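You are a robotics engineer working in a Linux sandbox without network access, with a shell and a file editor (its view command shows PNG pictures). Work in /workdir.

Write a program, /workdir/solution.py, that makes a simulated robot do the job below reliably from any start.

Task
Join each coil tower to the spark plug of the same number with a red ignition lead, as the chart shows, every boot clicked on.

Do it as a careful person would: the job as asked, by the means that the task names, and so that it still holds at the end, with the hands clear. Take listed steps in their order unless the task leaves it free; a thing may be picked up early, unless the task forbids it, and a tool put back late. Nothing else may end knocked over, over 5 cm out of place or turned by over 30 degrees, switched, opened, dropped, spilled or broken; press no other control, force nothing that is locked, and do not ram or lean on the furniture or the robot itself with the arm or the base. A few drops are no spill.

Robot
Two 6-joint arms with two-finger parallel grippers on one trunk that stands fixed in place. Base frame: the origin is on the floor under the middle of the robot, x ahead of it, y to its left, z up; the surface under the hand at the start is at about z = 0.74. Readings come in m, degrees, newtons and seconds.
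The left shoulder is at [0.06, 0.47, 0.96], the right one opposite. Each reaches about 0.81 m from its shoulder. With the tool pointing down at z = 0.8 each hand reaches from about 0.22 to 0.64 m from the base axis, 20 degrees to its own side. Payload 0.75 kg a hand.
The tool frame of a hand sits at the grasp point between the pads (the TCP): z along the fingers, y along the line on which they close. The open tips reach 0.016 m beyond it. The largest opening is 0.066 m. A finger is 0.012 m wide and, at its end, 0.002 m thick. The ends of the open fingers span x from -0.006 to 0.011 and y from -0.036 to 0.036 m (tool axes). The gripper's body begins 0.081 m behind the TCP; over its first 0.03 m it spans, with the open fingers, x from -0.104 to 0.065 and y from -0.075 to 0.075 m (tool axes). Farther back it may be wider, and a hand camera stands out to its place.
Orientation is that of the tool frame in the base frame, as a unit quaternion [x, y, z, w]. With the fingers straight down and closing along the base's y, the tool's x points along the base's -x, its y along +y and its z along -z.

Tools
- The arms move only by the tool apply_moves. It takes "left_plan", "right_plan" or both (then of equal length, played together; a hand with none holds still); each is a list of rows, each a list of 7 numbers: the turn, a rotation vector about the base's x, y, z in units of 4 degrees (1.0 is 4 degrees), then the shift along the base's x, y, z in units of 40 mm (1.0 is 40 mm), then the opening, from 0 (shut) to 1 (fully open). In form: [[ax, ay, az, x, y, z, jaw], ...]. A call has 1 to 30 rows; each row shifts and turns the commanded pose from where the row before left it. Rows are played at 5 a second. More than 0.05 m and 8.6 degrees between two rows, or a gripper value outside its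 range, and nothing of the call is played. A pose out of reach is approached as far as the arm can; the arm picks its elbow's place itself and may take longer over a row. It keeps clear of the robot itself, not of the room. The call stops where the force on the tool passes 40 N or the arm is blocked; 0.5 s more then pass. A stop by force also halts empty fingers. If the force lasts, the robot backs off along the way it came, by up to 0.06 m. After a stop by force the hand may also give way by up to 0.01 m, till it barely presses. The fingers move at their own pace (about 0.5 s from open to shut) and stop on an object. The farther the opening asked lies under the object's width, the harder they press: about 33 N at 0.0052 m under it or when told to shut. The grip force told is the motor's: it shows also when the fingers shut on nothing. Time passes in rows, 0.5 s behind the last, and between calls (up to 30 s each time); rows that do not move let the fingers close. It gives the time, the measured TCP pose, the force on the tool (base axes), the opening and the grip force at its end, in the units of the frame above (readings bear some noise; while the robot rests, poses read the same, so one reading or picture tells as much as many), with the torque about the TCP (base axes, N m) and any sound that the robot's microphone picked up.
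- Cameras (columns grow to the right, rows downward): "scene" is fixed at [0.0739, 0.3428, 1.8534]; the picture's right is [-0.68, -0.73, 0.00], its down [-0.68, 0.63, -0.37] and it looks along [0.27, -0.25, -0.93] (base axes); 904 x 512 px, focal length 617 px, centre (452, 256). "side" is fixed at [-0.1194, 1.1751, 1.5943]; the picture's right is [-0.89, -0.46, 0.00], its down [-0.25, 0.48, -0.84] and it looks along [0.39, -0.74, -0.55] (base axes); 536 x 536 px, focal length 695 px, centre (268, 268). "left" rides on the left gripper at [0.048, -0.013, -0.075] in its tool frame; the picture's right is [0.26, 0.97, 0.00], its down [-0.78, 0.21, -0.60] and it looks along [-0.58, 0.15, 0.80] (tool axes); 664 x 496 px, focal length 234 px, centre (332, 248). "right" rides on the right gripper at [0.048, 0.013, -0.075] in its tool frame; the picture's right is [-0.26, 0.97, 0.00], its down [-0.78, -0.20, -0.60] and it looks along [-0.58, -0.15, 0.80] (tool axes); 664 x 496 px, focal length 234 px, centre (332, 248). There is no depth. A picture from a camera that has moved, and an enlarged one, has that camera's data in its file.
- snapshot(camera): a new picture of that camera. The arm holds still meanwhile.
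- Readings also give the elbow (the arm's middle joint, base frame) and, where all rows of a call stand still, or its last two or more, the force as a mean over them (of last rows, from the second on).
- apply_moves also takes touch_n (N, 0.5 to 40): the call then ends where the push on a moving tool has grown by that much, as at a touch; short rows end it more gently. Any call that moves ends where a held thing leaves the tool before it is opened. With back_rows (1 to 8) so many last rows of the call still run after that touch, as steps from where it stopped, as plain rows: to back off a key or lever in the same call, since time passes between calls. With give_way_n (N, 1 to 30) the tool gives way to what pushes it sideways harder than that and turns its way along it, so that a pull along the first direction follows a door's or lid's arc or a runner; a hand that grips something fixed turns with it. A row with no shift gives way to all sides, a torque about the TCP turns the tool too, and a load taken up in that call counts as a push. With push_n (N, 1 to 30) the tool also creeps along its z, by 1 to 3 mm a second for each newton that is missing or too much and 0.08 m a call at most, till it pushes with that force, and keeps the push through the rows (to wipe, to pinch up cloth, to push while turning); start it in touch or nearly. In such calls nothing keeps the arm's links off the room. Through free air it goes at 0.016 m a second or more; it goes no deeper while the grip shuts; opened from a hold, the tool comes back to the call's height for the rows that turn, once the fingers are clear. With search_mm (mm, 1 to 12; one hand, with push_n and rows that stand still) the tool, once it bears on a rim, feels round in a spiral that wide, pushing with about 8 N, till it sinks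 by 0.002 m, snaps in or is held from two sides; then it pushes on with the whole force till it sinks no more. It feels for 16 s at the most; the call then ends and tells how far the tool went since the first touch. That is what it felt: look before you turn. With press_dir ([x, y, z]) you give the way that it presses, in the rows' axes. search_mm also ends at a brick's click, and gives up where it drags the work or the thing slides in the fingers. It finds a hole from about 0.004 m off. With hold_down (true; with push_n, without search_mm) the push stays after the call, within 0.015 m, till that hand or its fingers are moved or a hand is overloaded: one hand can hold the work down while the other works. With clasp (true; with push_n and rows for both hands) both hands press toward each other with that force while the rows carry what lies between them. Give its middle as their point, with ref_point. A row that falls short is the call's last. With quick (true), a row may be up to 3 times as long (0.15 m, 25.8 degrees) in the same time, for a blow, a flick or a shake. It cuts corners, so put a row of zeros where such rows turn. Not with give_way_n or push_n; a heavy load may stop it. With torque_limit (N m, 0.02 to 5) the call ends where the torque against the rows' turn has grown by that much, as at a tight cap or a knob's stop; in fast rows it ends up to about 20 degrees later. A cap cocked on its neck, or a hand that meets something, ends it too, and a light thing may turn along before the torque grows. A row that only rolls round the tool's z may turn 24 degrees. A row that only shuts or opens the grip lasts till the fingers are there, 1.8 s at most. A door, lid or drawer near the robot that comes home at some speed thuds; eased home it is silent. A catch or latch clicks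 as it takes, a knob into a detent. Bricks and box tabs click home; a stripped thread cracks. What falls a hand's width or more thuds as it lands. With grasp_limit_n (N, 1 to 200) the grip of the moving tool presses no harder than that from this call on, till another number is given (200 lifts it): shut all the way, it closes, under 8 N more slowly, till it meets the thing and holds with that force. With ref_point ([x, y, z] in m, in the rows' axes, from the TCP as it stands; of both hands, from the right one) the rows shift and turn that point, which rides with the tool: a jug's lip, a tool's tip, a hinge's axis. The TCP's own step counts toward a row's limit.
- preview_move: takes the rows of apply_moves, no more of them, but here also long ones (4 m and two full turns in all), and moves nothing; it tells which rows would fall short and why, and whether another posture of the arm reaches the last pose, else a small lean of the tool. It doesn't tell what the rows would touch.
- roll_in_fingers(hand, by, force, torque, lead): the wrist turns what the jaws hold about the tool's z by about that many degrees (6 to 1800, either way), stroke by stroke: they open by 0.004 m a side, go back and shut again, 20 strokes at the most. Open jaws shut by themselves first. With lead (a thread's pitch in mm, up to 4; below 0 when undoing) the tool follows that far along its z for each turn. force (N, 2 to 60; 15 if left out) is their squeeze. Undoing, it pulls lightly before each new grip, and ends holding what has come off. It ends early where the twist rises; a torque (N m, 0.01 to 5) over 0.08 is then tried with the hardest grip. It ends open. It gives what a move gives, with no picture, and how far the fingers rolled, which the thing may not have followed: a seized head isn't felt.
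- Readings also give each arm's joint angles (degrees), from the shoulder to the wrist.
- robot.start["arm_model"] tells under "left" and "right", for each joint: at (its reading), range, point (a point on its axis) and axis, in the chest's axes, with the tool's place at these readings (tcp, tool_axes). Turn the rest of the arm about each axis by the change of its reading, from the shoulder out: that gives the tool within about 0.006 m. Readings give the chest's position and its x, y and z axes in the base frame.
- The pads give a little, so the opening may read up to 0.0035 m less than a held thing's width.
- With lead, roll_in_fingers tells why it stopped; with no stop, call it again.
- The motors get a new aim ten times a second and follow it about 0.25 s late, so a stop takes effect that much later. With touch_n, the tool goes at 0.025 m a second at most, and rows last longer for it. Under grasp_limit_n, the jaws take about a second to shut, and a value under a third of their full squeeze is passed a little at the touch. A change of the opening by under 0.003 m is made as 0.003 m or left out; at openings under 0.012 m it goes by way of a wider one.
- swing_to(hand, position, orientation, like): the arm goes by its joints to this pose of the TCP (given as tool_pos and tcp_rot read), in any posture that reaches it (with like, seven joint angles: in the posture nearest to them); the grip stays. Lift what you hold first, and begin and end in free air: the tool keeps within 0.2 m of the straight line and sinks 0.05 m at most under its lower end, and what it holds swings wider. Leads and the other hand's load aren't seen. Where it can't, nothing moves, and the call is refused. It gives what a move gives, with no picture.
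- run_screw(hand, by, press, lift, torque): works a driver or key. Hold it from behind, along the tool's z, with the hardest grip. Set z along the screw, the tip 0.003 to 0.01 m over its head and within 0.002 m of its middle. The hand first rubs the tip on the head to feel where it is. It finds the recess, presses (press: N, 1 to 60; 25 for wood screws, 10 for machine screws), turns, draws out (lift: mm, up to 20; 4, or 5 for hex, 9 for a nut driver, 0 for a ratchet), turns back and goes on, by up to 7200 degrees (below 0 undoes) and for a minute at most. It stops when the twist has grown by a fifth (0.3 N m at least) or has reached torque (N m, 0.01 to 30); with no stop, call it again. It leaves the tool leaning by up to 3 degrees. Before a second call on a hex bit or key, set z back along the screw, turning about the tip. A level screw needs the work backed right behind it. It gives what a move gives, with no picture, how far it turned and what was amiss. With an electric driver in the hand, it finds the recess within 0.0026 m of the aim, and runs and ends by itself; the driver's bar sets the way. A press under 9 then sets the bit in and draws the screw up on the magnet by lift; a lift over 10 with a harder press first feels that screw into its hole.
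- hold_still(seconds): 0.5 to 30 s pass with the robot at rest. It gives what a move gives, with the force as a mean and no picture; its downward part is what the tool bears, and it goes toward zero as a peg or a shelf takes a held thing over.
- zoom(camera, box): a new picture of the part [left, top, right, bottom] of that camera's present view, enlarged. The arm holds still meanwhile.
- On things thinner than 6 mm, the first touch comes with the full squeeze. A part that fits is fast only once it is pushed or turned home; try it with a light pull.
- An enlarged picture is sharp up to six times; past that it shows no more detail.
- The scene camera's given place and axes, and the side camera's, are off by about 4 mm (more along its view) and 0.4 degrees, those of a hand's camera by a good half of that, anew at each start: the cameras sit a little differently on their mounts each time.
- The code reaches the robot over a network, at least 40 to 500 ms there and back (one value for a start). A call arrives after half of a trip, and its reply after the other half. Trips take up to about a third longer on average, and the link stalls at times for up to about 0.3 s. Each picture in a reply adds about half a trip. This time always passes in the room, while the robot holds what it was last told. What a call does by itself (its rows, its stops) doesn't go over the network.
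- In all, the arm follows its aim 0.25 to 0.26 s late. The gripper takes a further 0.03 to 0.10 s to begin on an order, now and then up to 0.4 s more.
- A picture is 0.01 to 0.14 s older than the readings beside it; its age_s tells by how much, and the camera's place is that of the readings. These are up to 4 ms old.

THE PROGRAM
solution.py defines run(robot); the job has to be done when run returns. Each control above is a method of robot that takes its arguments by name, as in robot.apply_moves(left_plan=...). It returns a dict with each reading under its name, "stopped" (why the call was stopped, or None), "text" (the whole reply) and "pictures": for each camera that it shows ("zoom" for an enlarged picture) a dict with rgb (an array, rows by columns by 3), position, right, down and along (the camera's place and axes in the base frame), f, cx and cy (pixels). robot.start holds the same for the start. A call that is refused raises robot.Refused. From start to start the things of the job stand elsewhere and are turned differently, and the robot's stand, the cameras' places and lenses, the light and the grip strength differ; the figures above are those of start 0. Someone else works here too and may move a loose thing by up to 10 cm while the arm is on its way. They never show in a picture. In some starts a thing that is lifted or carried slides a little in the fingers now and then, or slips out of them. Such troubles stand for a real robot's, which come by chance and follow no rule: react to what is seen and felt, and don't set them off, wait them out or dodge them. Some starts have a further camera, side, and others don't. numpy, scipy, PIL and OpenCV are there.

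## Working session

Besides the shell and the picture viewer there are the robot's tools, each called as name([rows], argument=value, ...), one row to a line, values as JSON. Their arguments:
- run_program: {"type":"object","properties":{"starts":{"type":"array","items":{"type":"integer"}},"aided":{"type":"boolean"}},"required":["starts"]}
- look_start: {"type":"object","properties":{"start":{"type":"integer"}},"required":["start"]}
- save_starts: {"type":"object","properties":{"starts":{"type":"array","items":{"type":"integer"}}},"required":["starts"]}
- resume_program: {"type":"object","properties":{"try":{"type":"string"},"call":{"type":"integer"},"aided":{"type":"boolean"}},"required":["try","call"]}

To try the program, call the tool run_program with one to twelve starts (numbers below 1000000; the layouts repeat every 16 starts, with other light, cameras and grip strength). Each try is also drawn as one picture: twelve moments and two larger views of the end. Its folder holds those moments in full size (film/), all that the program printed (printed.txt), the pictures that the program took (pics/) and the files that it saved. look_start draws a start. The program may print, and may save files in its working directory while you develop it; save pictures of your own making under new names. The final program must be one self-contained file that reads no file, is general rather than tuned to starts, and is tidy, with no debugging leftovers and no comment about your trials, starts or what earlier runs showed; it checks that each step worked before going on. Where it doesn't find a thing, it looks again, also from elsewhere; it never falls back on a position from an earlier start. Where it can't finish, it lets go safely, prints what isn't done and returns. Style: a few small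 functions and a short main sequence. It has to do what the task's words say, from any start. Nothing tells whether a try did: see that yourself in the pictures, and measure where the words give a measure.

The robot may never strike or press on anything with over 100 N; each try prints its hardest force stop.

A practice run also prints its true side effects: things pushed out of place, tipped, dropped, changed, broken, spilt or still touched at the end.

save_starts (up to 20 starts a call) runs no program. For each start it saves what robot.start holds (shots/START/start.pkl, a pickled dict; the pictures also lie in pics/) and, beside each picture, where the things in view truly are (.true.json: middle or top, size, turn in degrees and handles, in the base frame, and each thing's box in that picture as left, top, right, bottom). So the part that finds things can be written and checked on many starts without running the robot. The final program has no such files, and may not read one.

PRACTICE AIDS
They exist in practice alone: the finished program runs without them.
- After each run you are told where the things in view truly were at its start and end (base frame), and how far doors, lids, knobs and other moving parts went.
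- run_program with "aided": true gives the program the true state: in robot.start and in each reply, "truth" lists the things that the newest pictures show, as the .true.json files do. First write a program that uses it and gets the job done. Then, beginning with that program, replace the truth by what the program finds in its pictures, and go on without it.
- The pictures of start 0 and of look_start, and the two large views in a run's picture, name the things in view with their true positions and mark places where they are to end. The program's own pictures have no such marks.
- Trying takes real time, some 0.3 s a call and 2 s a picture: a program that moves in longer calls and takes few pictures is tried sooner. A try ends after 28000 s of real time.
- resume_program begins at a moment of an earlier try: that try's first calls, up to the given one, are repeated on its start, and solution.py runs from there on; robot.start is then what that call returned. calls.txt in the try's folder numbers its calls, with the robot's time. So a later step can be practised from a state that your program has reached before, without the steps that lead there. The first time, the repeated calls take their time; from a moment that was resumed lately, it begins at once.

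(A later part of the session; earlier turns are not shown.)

run_program(starts=[232,233,234,235,236,237,238,239])

```text
start 232: the program ran to its end; ended at 510 s after 394 calls; force stops 1, the hardest at 40 N; side effects: none; picture: runs/044_start232/film.png
truly, at the start (base frame, m): red ignition lead middle [0.355, 0.333, 0.744]; grey coil boot middle [0.501, 0.374, 0.75], turned -86.0 degrees; black plug boot middle [0.498, 0.309, 0.749], turned -86.0 degrees; red ignition lead middle [0.318, 0.069, 0.744]; grey coil boot middle [0.45, 0.142, 0.75], turned -73.0 degrees; black plug boot middle [0.462, 0.078, 0.749], turned -73.0 degrees; red ignition lead middle [0.327, -0.268, 0.744]; grey coil boot middle [0.478, -0.272, 0.75], turned -103.0 degrees; black plug boot middle [0.456, -0.332, 0.749], turned -103.0 degrees; red ignition lead middle [0.447, -0.478, 0.744]; grey coil boot middle [0.588, -0.422, 0.75], turned -80.0 degrees; black plug boot middle [0.591, -0.487, 0.749], turned -80.0 degrees
truly, at the end (base frame, m): red ignition lead middle [0.396, -0.01, 0.774]; grey coil boot middle [0.507, 0.094, 0.79], turned -87.0 degrees; black plug boot middle [0.51, -0.064, 0.79], turned -92.0 degrees; red ignition lead middle [0.392, -0.035, 0.766]; grey coil boot middle [0.507, 0.135, 0.79], turned -89.0 degrees; black plug boot middle [0.51, -0.199, 0.79], turned -92.0 degrees; red ignition lead middle [0.396, -0.044, 0.782]; grey coil boot middle [0.507, 0.054, 0.79], turned -88.0 degrees; black plug boot middle [0.51, -0.155, 0.79], turned -91.0 degrees; red ignition lead middle [0.379, -0.046, 0.79]; grey coil boot middle [0.507, 0.014, 0.79], turned -88.0 degrees; black plug boot middle [0.51, -0.11, 0.79], turned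 -91.0 degrees
All four leads are clicked on.

start 233: the program ran to its end; ended at 649 s after 427 calls; force stops 0; side effects: none; picture: runs/044_start233/film.png
truly, at the start (base frame, m): red ignition lead middle [0.489, 0.309, 0.744]; grey coil boot middle [0.613, 0.388, 0.75], turned -62.0 degrees; black plug boot middle [0.636, 0.327, 0.749], turned -62.0 degrees; red ignition lead middle [0.38, 0.179, 0.744]; grey coil boot middle [0.505, 0.264, 0.75], turned -67.0 degrees; black plug boot middle [0.522, 0.202, 0.749], turned -67.0 degrees; red ignition lead middle [0.299, -0.326, 0.744]; grey coil boot middle [0.415, -0.229, 0.75], turned -62.0 degrees; black plug boot middle [0.438, -0.289, 0.749], turned -62.0 degrees; red ignition lead middle [0.424, -0.413, 0.744]; grey coil boot middle [0.567, -0.364, 0.75], turned -83.0 degrees; black plug boot middle [0.567, -0.429, 0.749], turned -83.0 degrees
truly, at the end (base frame, m): red ignition lead middle [0.393, -0.022, 0.776]; grey coil boot middle [0.507, 0.135, 0.79], turned -89.0 degrees; black plug boot middle [0.51, -0.2, 0.79], turned -91.0 degrees; red ignition lead middle [0.369, 0.017, 0.765]; grey coil boot middle [0.507, 0.095, 0.79], turned -90.0 degrees; black plug boot middle [0.51, -0.065, 0.79], turned -91.0 degrees; red ignition lead middle [0.372, -0.047, 0.765]; grey coil boot middle [0.507, 0.054, 0.79], turned -88.0 degrees; black plug boot middle [0.51, -0.155, 0.79], turned -91.0 degrees; red ignition lead middle [0.379, -0.039, 0.782]; grey coil boot middle [0.507, 0.014, 0.79], turned -86.0 degrees; black plug boot middle [0.51, -0.11, 0.79], turned -91.0 degrees
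All four leads are clicked on.

start 234: the program ran to its end; ended at 598 s after 480 calls; force stops 0; side effects: none; picture: runs/044_start234/film.png
truly, at the start (base frame, m): red ignition lead middle [0.429, 0.337, 0.744]; grey coil boot middle [0.567, 0.4, 0.75], turned -77.0 degrees; black plug boot middle [0.573, 0.336, 0.749], turned -77.0 degrees; red ignition lead middle [0.298, 0.11, 0.744]; grey coil boot middle [0.419, 0.201, 0.75], turned -65.0 degrees; black plug boot middle [0.439, 0.139, 0.749], turned -65.0 degrees; red ignition lead middle [0.338, -0.143, 0.746]; grey coil boot middle [0.487, -0.168, 0.75], turned -112.0 degrees; black plug boot middle [0.452, -0.238, 0.75], turned -118.0 degrees; red ignition lead middle [0.45, -0.243, 0.744]; grey coil boot middle [0.596, -0.286, 0.75], turned -118.0 degrees; black plug boot middle [0.559, -0.339, 0.749], turned -118.0 degrees
truly, at the end (base frame, m): red ignition lead middle [0.39, -0.005, 0.784]; grey coil boot middle [0.507, 0.094, 0.79], turned -87.0 degrees; black plug boot middle [0.51, -0.064, 0.79], turned -92.0 degrees; red ignition lead middle [0.391, -0.035, 0.77]; grey coil boot middle [0.507, 0.135, 0.79], turned -89.0 degrees; black plug boot middle [0.51, -0.199, 0.79], turned -92.0 degrees; red ignition lead middle [0.373, -0.052, 0.761]; grey coil boot middle [0.507, 0.054, 0.79], turned -88.0 degrees; black plug boot middle [0.51, -0.155, 0.79], turned -91.0 degrees; red ignition lead middle [0.368, -0.061, 0.767]; grey coil boot middle [0.507, 0.014, 0.79], turned -88.0 degrees; black plug boot middle [0.51, -0.11, 0.79], turned -90.0 degrees
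the boot does not lie right in the fingers
All four leads are clicked on.

start 235: the program ran to its end; ended at 594 s after 463 calls; force stops 1, the hardest at 40 N; side effects: none; picture: runs/044_start235/film.png
truly, at the start (base frame, m): red ignition lead middle [0.426, 0.422, 0.744]; grey coil boot middle [0.577, 0.43, 0.75], turned -99.0 degrees; black plug boot middle [0.559, 0.368, 0.749], turned -99.0 degrees; red ignition lead middle [0.32, 0.297, 0.744]; grey coil boot middle [0.466, 0.257, 0.75], turned -117.0 degrees; black plug boot middle [0.43, 0.204, 0.749], turned -117.0 degrees; red ignition lead middle [0.322, -0.361, 0.748]; grey coil boot middle [0.416, -0.248, 0.751], turned -49.0 degrees; black plug boot middle [0.43, -0.271, 0.75], turned -40.0 degrees; red ignition lead middle [0.421, -0.333, 0.744]; grey coil boot middle [0.565, -0.278, 0.75], turned -81.0 degrees; black plug boot middle [0.562, -0.345, 0.749], turned -78.0 degrees
truly, at the end (base frame, m): red ignition lead middle [0.391, -0.004, 0.783]; grey coil boot middle [0.507, 0.095, 0.79], turned -89.0 degrees; black plug boot middle [0.51, -0.064, 0.79], turned -91.0 degrees; red ignition lead middle [0.391, -0.036, 0.77]; grey coil boot middle [0.507, 0.135, 0.79], turned -89.0 degrees; black plug boot middle [0.51, -0.199, 0.79], turned -92.0 degrees; red ignition lead middle [0.374, -0.051, 0.762]; grey coil boot middle [0.507, 0.055, 0.79], turned -88.0 degrees; black plug boot middle [0.51, -0.155, 0.79], turned -91.0 degrees; red ignition lead middle [0.368, -0.06, 0.767]; grey coil boot middle [0.507, 0.015, 0.79], turned -89.0 degrees; black plug boot middle [0.51, -0.11, 0.79], turned -90.0 degrees
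All four leads are clicked on.

start 236: the program ran to its end; ended at 553 s after 441 calls; force stops 1, the hardest at 40 N; side effects: none; picture: runs/044_start236/film.png
truly, at the start (base frame, m): red ignition lead middle [0.45, 0.439, 0.744]; grey coil boot middle [0.594, 0.474, 0.75], turned -89.0 degrees; black plug boot middle [0.594, 0.409, 0.749], turned -89.0 degrees; red ignition lead middle [0.384, 0.307, 0.744]; grey coil boot middle [0.537, 0.331, 0.75], turned -92.0 degrees; black plug boot middle [0.518, 0.269, 0.749], turned -90.0 degrees; red ignition lead middle [0.315, -0.211, 0.744]; grey coil boot middle [0.466, -0.229, 0.75], turned -109.0 degrees; black plug boot middle [0.437, -0.287, 0.749], turned -109.0 degrees; red ignition lead middle [0.415, -0.358, 0.744]; grey coil boot middle [0.561, -0.316, 0.75], turned -85.0 degrees; black plug boot middle [0.558, -0.381, 0.749], turned -85.0 degrees
truly, at the end (base frame, m): red ignition lead middle [0.39, 0.061, 0.783]; grey coil boot middle [0.507, 0.145, 0.79], turned -89.0 degrees; black plug boot middle [0.51, -0.015, 0.79], turned -91.0 degrees; red ignition lead middle [0.373, -0.003, 0.763]; grey coil boot middle [0.507, 0.105, 0.79], turned -90.0 degrees; black plug boot middle [0.51, -0.105, 0.79], turned -91.0 degrees; red ignition lead middle [0.391, 0.016, 0.771]; grey coil boot middle [0.507, 0.185, 0.79], turned -89.0 degrees; black plug boot middle [0.51, -0.149, 0.79], turned -92.0 degrees; red ignition lead middle [0.389, 0.023, 0.781]; grey coil boot middle [0.507, 0.064, 0.79], turned -88.0 degrees; black plug boot middle [0.51, -0.06, 0.79], turned -92.0 degrees
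the grasp failed
All four leads are clicked on.

start 237: the program ran to its end; ended at 563 s after 409 calls; force stops 0; side effects: none; picture: runs/044_start237/film.png
truly, at the start (base frame, m): red ignition lead middle [0.472, 0.362, 0.746]; grey coil boot middle [0.608, 0.425, 0.75], turned -78.0 degrees; black plug boot middle [0.618, 0.358, 0.749], turned -79.0 degrees; red ignition lead middle [0.391, 0.285, 0.744]; grey coil boot middle [0.536, 0.288, 0.75], turned -101.0 degrees; black plug boot middle [0.531, 0.253, 0.749], turned -93.0 degrees; red ignition lead middle [0.311, -0.366, 0.744]; grey coil boot middle [0.421, -0.262, 0.75], turned -58.0 degrees; black plug boot middle [0.448, -0.32, 0.749], turned -58.0 degrees; red ignition lead middle [0.391, -0.353, 0.751]; grey coil boot middle [0.543, -0.377, 0.75], turned -117.0 degrees; black plug boot middle [0.507, -0.43, 0.749], turned -117.0 degrees
truly, at the end (base frame, m): red ignition lead middle [0.393, 0.006, 0.778]; grey coil boot middle [0.507, 0.095, 0.79], turned -89.0 degrees; black plug boot middle [0.51, -0.064, 0.79], turned -92.0 degrees; red ignition lead middle [0.392, -0.033, 0.768]; grey coil boot middle [0.507, 0.135, 0.79], turned -89.0 degrees; black plug boot middle [0.51, -0.199, 0.79], turned -92.0 degrees; red ignition lead middle [0.374, -0.048, 0.76]; grey coil boot middle [0.507, 0.055, 0.79], turned -88.0 degrees; black plug boot middle [0.51, -0.155, 0.79], turned -91.0 degrees; red ignition lead middle [0.391, -0.023, 0.794]; grey coil boot middle [0.507, 0.015, 0.79], turned -90.0 degrees; black plug boot middle [0.51, -0.11, 0.79], turned -91.0 degrees
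All four leads are clicked on.

start 238: the program ran to its end; ended at 705 s after 424 calls; force stops 0; side effects: none; picture: runs/044_start238/film.png
truly, at the start (base frame, m): red ignition lead middle [0.498, 0.435, 0.744]; grey coil boot middle [0.649, 0.451, 0.75], turned -96.0 degrees; black plug boot middle [0.635, 0.388, 0.749], turned -96.0 degrees; red ignition lead middle [0.341, 0.188, 0.744]; grey coil boot middle [0.487, 0.227, 0.75], turned -87.0 degrees; black plug boot middle [0.482, 0.162, 0.749], turned -87.0 degrees; red ignition lead middle [0.326, -0.258, 0.751]; grey coil boot middle [0.461, -0.19, 0.75], turned -72.0 degrees; black plug boot middle [0.467, -0.245, 0.751], turned -75.0 degrees; red ignition lead middle [0.324, -0.28, 0.772]; grey coil boot middle [0.468, -0.304, 0.751], turned -134.0 degrees; black plug boot middle [0.431, -0.375, 0.754], turned -41.0 degrees
truly, at the end (base frame, m): red ignition lead middle [0.39, 0.051, 0.784]; grey coil boot middle [0.507, 0.144, 0.79], turned -88.0 degrees; black plug boot middle [0.51, -0.014, 0.791], turned -91.0 degrees; red ignition lead middle [0.374, -0.002, 0.762]; grey coil boot middle [0.507, 0.105, 0.79], turned -89.0 degrees; black plug boot middle [0.51, -0.105, 0.79], turned -91.0 degrees; red ignition lead middle [0.392, 0.014, 0.77]; grey coil boot middle [0.507, 0.185, 0.79], turned -89.0 degrees; black plug boot middle [0.51, -0.149, 0.79], turned -92.0 degrees; red ignition lead middle [0.381, 0.013, 0.783]; grey coil boot middle [0.507, 0.064, 0.79], turned -86.0 degrees; black plug boot middle [0.51, -0.059, 0.79], turned -92.0 degrees
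All four leads are clicked on.

start 239: the program ran to its end; ended at 662 s after 476 calls; force stops 0; side effects: none; picture: runs/044_start239/film.png
truly, at the start (base frame, m): red ignition lead middle [0.353, 0.311, 0.75]; grey coil boot middle [0.454, 0.409, 0.751], turned 144.0 degrees; black plug boot middle [0.473, 0.383, 0.749], turned 116.0 degrees; red ignition lead middle [0.349, 0.254, 0.746]; grey coil boot middle [0.462, 0.16, 0.75], turned -142.0 degrees; black plug boot middle [0.409, 0.117, 0.749], turned -144.0 degrees; red ignition lead middle [0.34, -0.178, 0.744]; grey coil boot middle [0.486, -0.136, 0.75], turned -86.0 degrees; black plug boot middle [0.483, -0.201, 0.749], turned -86.0 degrees; red ignition lead middle [0.345, -0.467, 0.744]; grey coil boot middle [0.453, -0.361, 0.75], turned -57.0 degrees; black plug boot middle [0.481, -0.419, 0.749], turned -57.0 degrees
truly, at the end (base frame, m): red ignition lead middle [0.385, 0.014, 0.782]; grey coil boot middle [0.507, 0.095, 0.79], turned 91.0 degrees; black plug boot middle [0.51, -0.064, 0.79], turned 88.0 degrees; red ignition lead middle [0.432, -0.041, 0.779]; grey coil boot middle [0.507, 0.134, 0.79], turned -88.0 degrees; black plug boot middle [0.51, -0.199, 0.79], turned -92.0 degrees; red ignition lead middle [0.372, -0.041, 0.767]; grey coil boot middle [0.507, 0.054, 0.79], turned -88.0 degrees; black plug boot middle [0.51, -0.155, 0.79], turned -91.0 degrees; red ignition lead middle [0.384, -0.031, 0.78]; grey coil boot middle [0.507, 0.014, 0.79], turned -88.0 degrees; black plug boot middle [0.51, -0.11, 0.79], turned -91.0 degrees
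All four leads are clicked on.
```

```bash
cd /workdir
for r in 043_start227 043_start230 044_start232 044_start235 044_start236; do echo $r; grep -v -E "s (apply_moves|zoom|snapshot)$" runs/$r/calls.txt | head; done
ls runs/044_start232/pics | sed -n 1,40p | tr '\n' ' '; echo; cat runs/044_start232/pics/$(ls runs/044_start232/pics | grep zoom.json | tail -1) | head -c 700; echo; grep -c STOP runs/036*/trace.txt; grep -h -B1 STOP runs/03[2-6]*/trace.txt | cut -c1-150 | head -40; cat dev/same.py
```

```text
043_start227
043_start230
044_start232
044_start235
044_start236
000_left.json 000_left.png 000_right.json 000_right.png 000_scene.json 000_scene.png 000_side.json 000_side.png 003_scene.json 003_scene.png 004_scene.json 004_scene.png 005_scene.json 005_scene.png 008_zoom.json 008_zoom.png 011_zoom.json 011_zoom.png 013_zoom.json 013_zoom.png 015_zoom.json 015_zoom.png 017_zoom.json 017_zoom.png 020_zoom.json 020_zoom.png 026_zoom.json 026_zoom.png 029_zoom.json 029_zoom.png 031_zoom.json 031_zoom.png 033_zoom.json 033_zoom.png 035_zoom.json 035_zoom.png 038_zoom.json 038_zoom.png 040_zoom.json 040_zoom.png 
{"position": [0.3928, 0.0235, 0.8638], "right": [0.2672, 0.8864, 0.3781], "down": [0.5353, -0.4628, 0.7066], "along": [0.8013, 0.0136, -0.5981], "f": 583.3, "cx": 339.5, "cy": 179.5, "age_s": 0.049}
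runs/036_start119/trace.txt:1
runs/036_start127/trace.txt:0
runs/036_start143/trace.txt:0
runs/036_start150/trace.txt:2
runs/036_start151/trace.txt:0
runs/036_start155/trace.txt:0
runs/036_start159/trace.txt:1
runs/036_start166/trace.txt:0
runs/036_start167/trace.txt:0
runs/036_start183/trace.txt:1
  push 104 32 [31.6 -3.3  1.3] [ -0.8   1.  -13.8] [-31.7  18.5  -2.5] 0.0166 snap
STOP 105 stopped in row 2 (left hand): the force on the tool passed its limit at 40 N (the readings are from after the stop); the commanded pose is no
--
  push 342 4 [ 7.9 -0.8  0. ] [ -0.2   0.4 -14.2] [-5.2  4.9  2.2] 0.0166 
STOP 343 stopped in row 1 (left hand): the held thing left the tool; the commanded pose is now the measured one
--
  push 78 34 [30.8 -2.   0.4] [ -1.3   1.7 -25.9] [-28.4  12.6  -1.8] 0.017 snap
STOP 79 stopped in row 2 (left hand): the force on the tool passed its limit at 40 N (the readings are from after the stop); the commanded pose is now
--
  push 76 32 [49.9 -3.  12.2] [0.2 3.  1.1] [-3.8  3.5  0.7] 0.0 
STOP 77 stopped in row 1 (right hand): the held thing left the tool; the commanded pose is now the measured one
--
  push 412 24 [30.1 -2.   1.1] [ 0.2  0.  -3.8] [-31.8  11.3   1.4] 0.0168 snap
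STOP 413 stopped in row 2 (left hand): the force on the tool passed its limit at 40 N (the readings are from after the stop); the commanded pose is no
--
  push 75 28 [31.3 -2.9 -0.1] [ -0.1   0.4 -25.6] [-30.3  13.7  -0.4] 0.0169 snap
STOP 76 stopped in row 2 (left hand): the force on the tool passed its limit at 40 N (the readings are from after the stop); the commanded pose is now
--
  push 409 28 [29.8 -2.9  0.1] [ -0.4   0.7 -13.8] [-30.8  12.4  -1.4] 0.0169 snap
STOP 410 stopped in row 2 (left hand): the force on the tool passed its limit at 40 N (the readings are from after the stop); the commanded pose is no
--
  push 486 28 [16.   4.1  2.1] [0.6 0.4 8. ] [-26.2  -8.5  -0.2] 0.0194 
STOP 487 stopped in row 2 (right hand): the arm was blocked; the commanded pose is now the measured one
--
  push 527 44 [16.  -2.  -0.9] [-1.4  0.6  0.8] [-32.7  15.2  -3.7] 0.0057 
STOP 528 stopped in row 2 (left hand): the arm was blocked (hand on something outside); the commanded pose is now the measured one
--
lifted 570  z 0.8297 w 0.0086 [ 1.4  1.7 -3.4]
STOP 572 stopped in row 1 (right hand): the held thing left the tool; the commanded pose is now the measured one
--
lifted 1381  z 0.8185 w 0.0158 [-0.1  0.  -6.9]
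STOP 1383 stopped in row 7 (right hand): the held thing left the tool; the commanded pose is now the measured one
--
  push 428 34 [28.8  3.7  1.6] [ 0.6  0.4 -0.1] [-37.3  -1.9   0.5] 0.016 snap
STOP 429 stopped in row 2 (right hand): the force on the tool passed its limit at 40 N (the readings are from after the stop); the commanded pose is n
--
  push 620 32 [33.9  3.8  0.6] [0.7 1.3 6.1] [-34.6 -10.8  -2.1] 0.017 snap
STOP 621 stopped in row 2 (right hand): the force on the tool passed its limit at 40 N (the readings are from after the stop); the commanded pose is n
--
  push 338 26 [30.5  0.4 -0.4] [ -0.3   0.2 -27.9] [-27.   11.2   1.5] 0.0169 snap
"""does solution.py give the same commands as a recorded run?"""
import sys,io,contextlib; sys.path.insert(0,'/workdir/dev'); from replay import *
for run in sys.argv[1:]:
    class Check(Fake):
        worst=0
        def __getattr__(s,name):
            call=Fake.__getattr__(s,name)
            def c(**kw):
                r=call(**kw); old=s.log[-1][1]; assert kw.keys()==old.keys(),(len(s.log),kw,old)
                for k in kw:
                    if not isinstance(kw[k],str): s.worst=max(s.worst,np.abs(np.array(kw[k],float)-np.array(old[k],float)).max())
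                return r
            return c
    r=Check(run); ns={}; exec(open('/workdir/solution.py').read(),ns); o=io.StringIO()
    with contextlib.redirect_stdout(o): ns['run'](r)
    print(run,len(r.log),len(r.full),r.worst,o.getvalue().splitlines()[-1],flush=True)
```

```bash
cd /workdir && python3 - <<'E'
import glob,re,numpy as np
for d in sorted(glob.glob('runs/037_*')+glob.glob('runs/04[34]_*')):
    L=[l.split() for l in open(d+'/calls.txt')]
    t=np.diff([0]+[float(l[1]) for l in L]); s=''.join({'a':'m','z':'z','s':'S'}[l[3][0]] if l[3]!='swing_to' else 'm' for l in L)
    seats=retries=0; odd=[]
    for m in re.finditer(r'Szzzz[^S]*',s):
        seg=m.group(); pat=r'(?<=mmmm)zmm?z(?=mmmmm)'
        a=list(re.finditer(pat,seg))
        if a:
            seats+=1; retries+=len(a)-1
            i0=m.start()+a[-1].end()+4; i1=m.end()-5
            p=t[i0:i1]
            if d[5:8]!='037' and d[-3:] in('227','230','232','235','236'): odd.append(f"{len(p)}:{np.median(p):.1f}/{p[-2]:.1f},{p[-1]:.1f}@{i1}")
    print(d[5:],seats,retries,*odd)
E
```

```text
037_start192 8 0
037_start193 8 0
037_start194 8 0
037_start195 8 0
037_start196 8 0
037_start197 8 0
037_start200 8 0
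037_start201 8 0
037_start202 8 0
037_start204 8 0
037_start205 8 0
037_start206 8 0
043_start224 8 0
043_start225 8 0
043_start226 8 0
043_start227 8 0 7:1.1/1.2,1.0@69 13:1.1/1.0,1.1@111 10:1.1/1.0,1.1@174 13:1.1/1.0,1.1@216 9:1.1/1.0,1.1@256 10:1.1/1.1,1.2@295 13:1.0/1.0,1.0@339 10:1.1/1.1,1.0@378
043_start228 8 0
043_start229 8 0
043_start230 8 0 9:1.0/1.0,1.0@75 14:1.0/1.0,1.0@118 11:1.0/1.0,1.0@182 16:1.0/1.0,1.1@263 10:1.0/1.0,1.0@326 14:1.0/1.1,1.0@369 14:1.0/1.0,1.0@414 10:1.0/1.0,1.0@453
043_start231 8 0
044_start232 8 0 14:1.0/1.0,1.0@75 9:1.0/1.0,1.0@113 13:1.0/1.0,1.0@180 11:1.0/1.0,1.0@220 9:1.0/1.0,1.0@260 15:1.0/1.0,1.4@304 14:1.0/1.0,1.0@349 10:1.0/1.0,1.0@388
044_start233 8 0
044_start234 8 0
044_start235 8 0 11:1.0/1.0,1.0@73 15:1.0/1.0,1.0@117 12:1.0/1.0,1.0@182 18:1.0/1.0,1.0@229 15:1.0/1.0,1.0@323 9:1.0/1.0,1.0@361 13:1.0/1.0,1.0@405 23:1.0/1.0,1.0@457
044_start236 8 0 13:1.0/0.9,1.0@99 13:1.0/1.0,1.0@141 13:1.0/1.0,0.9@207 10:1.0/1.0,1.0@246 11:1.0/1.0,1.0@288 6:1.0/1.0,0.9@344 12:1.0/0.9,1.0@387 19:1.0/1.0,1.1@435
044_start237 8 0
044_start238 8 0
044_start239 8 0
```

View /workdir/runs/044_start239/film.png

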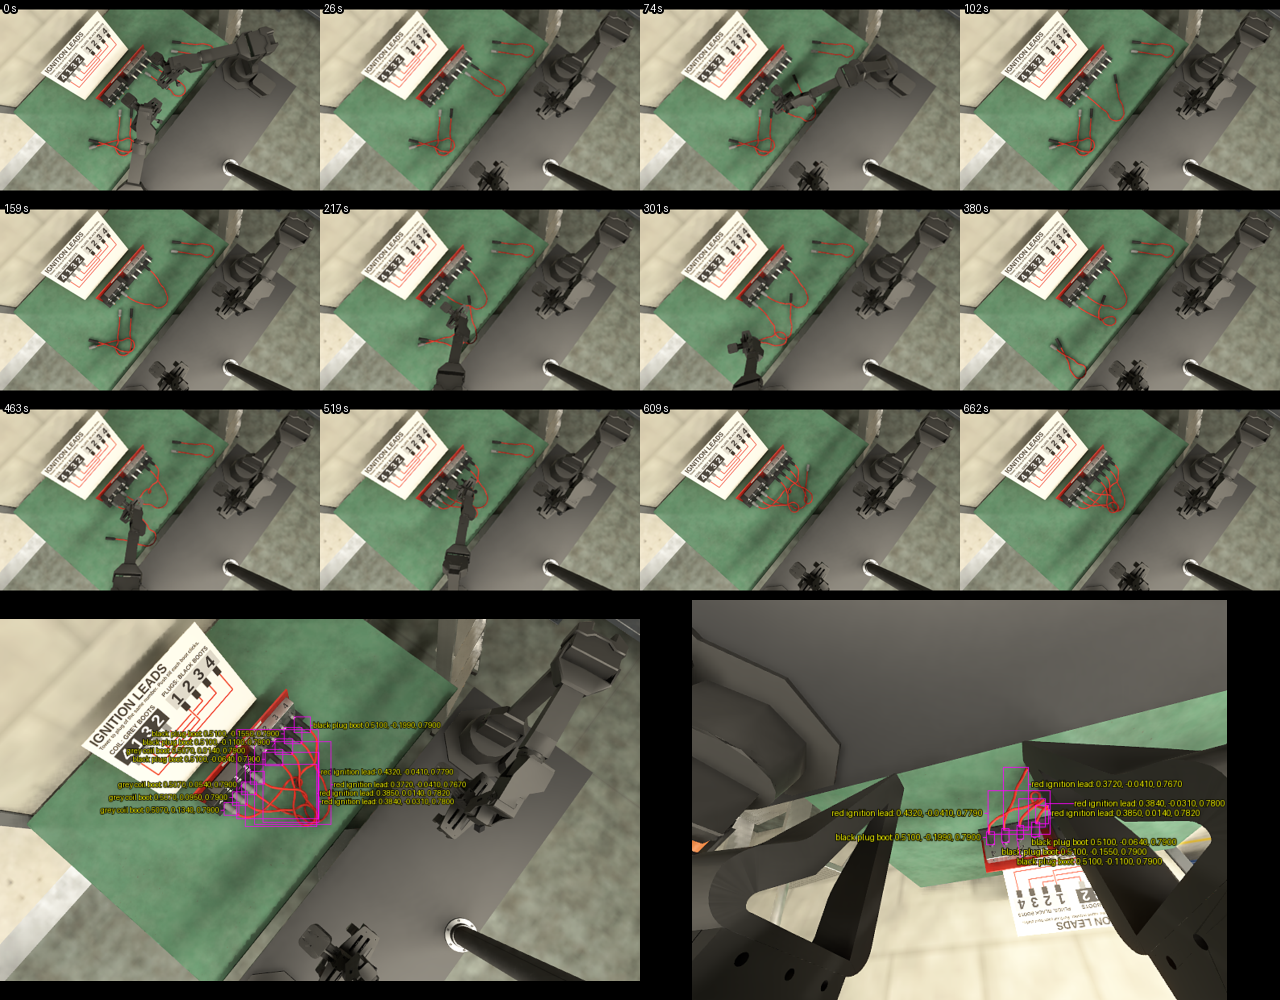

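```bash
cd /workdir && md5sum solution.py runs/044_start239/solution.py runs/043_start224/solution.py; grep -n -E "DEV|open\(|imwrite|pickle|truth\"|note\(" solution.py; wc -l solution.py
```

```text
8a585dbc19e603e7c87e594dcf370453  solution.py
8a585dbc19e603e7c87e594dcf370453  runs/044_start239/solution.py
8a585dbc19e603e7c87e594dcf370453  runs/043_start224/solution.py
1368 solution.py
```

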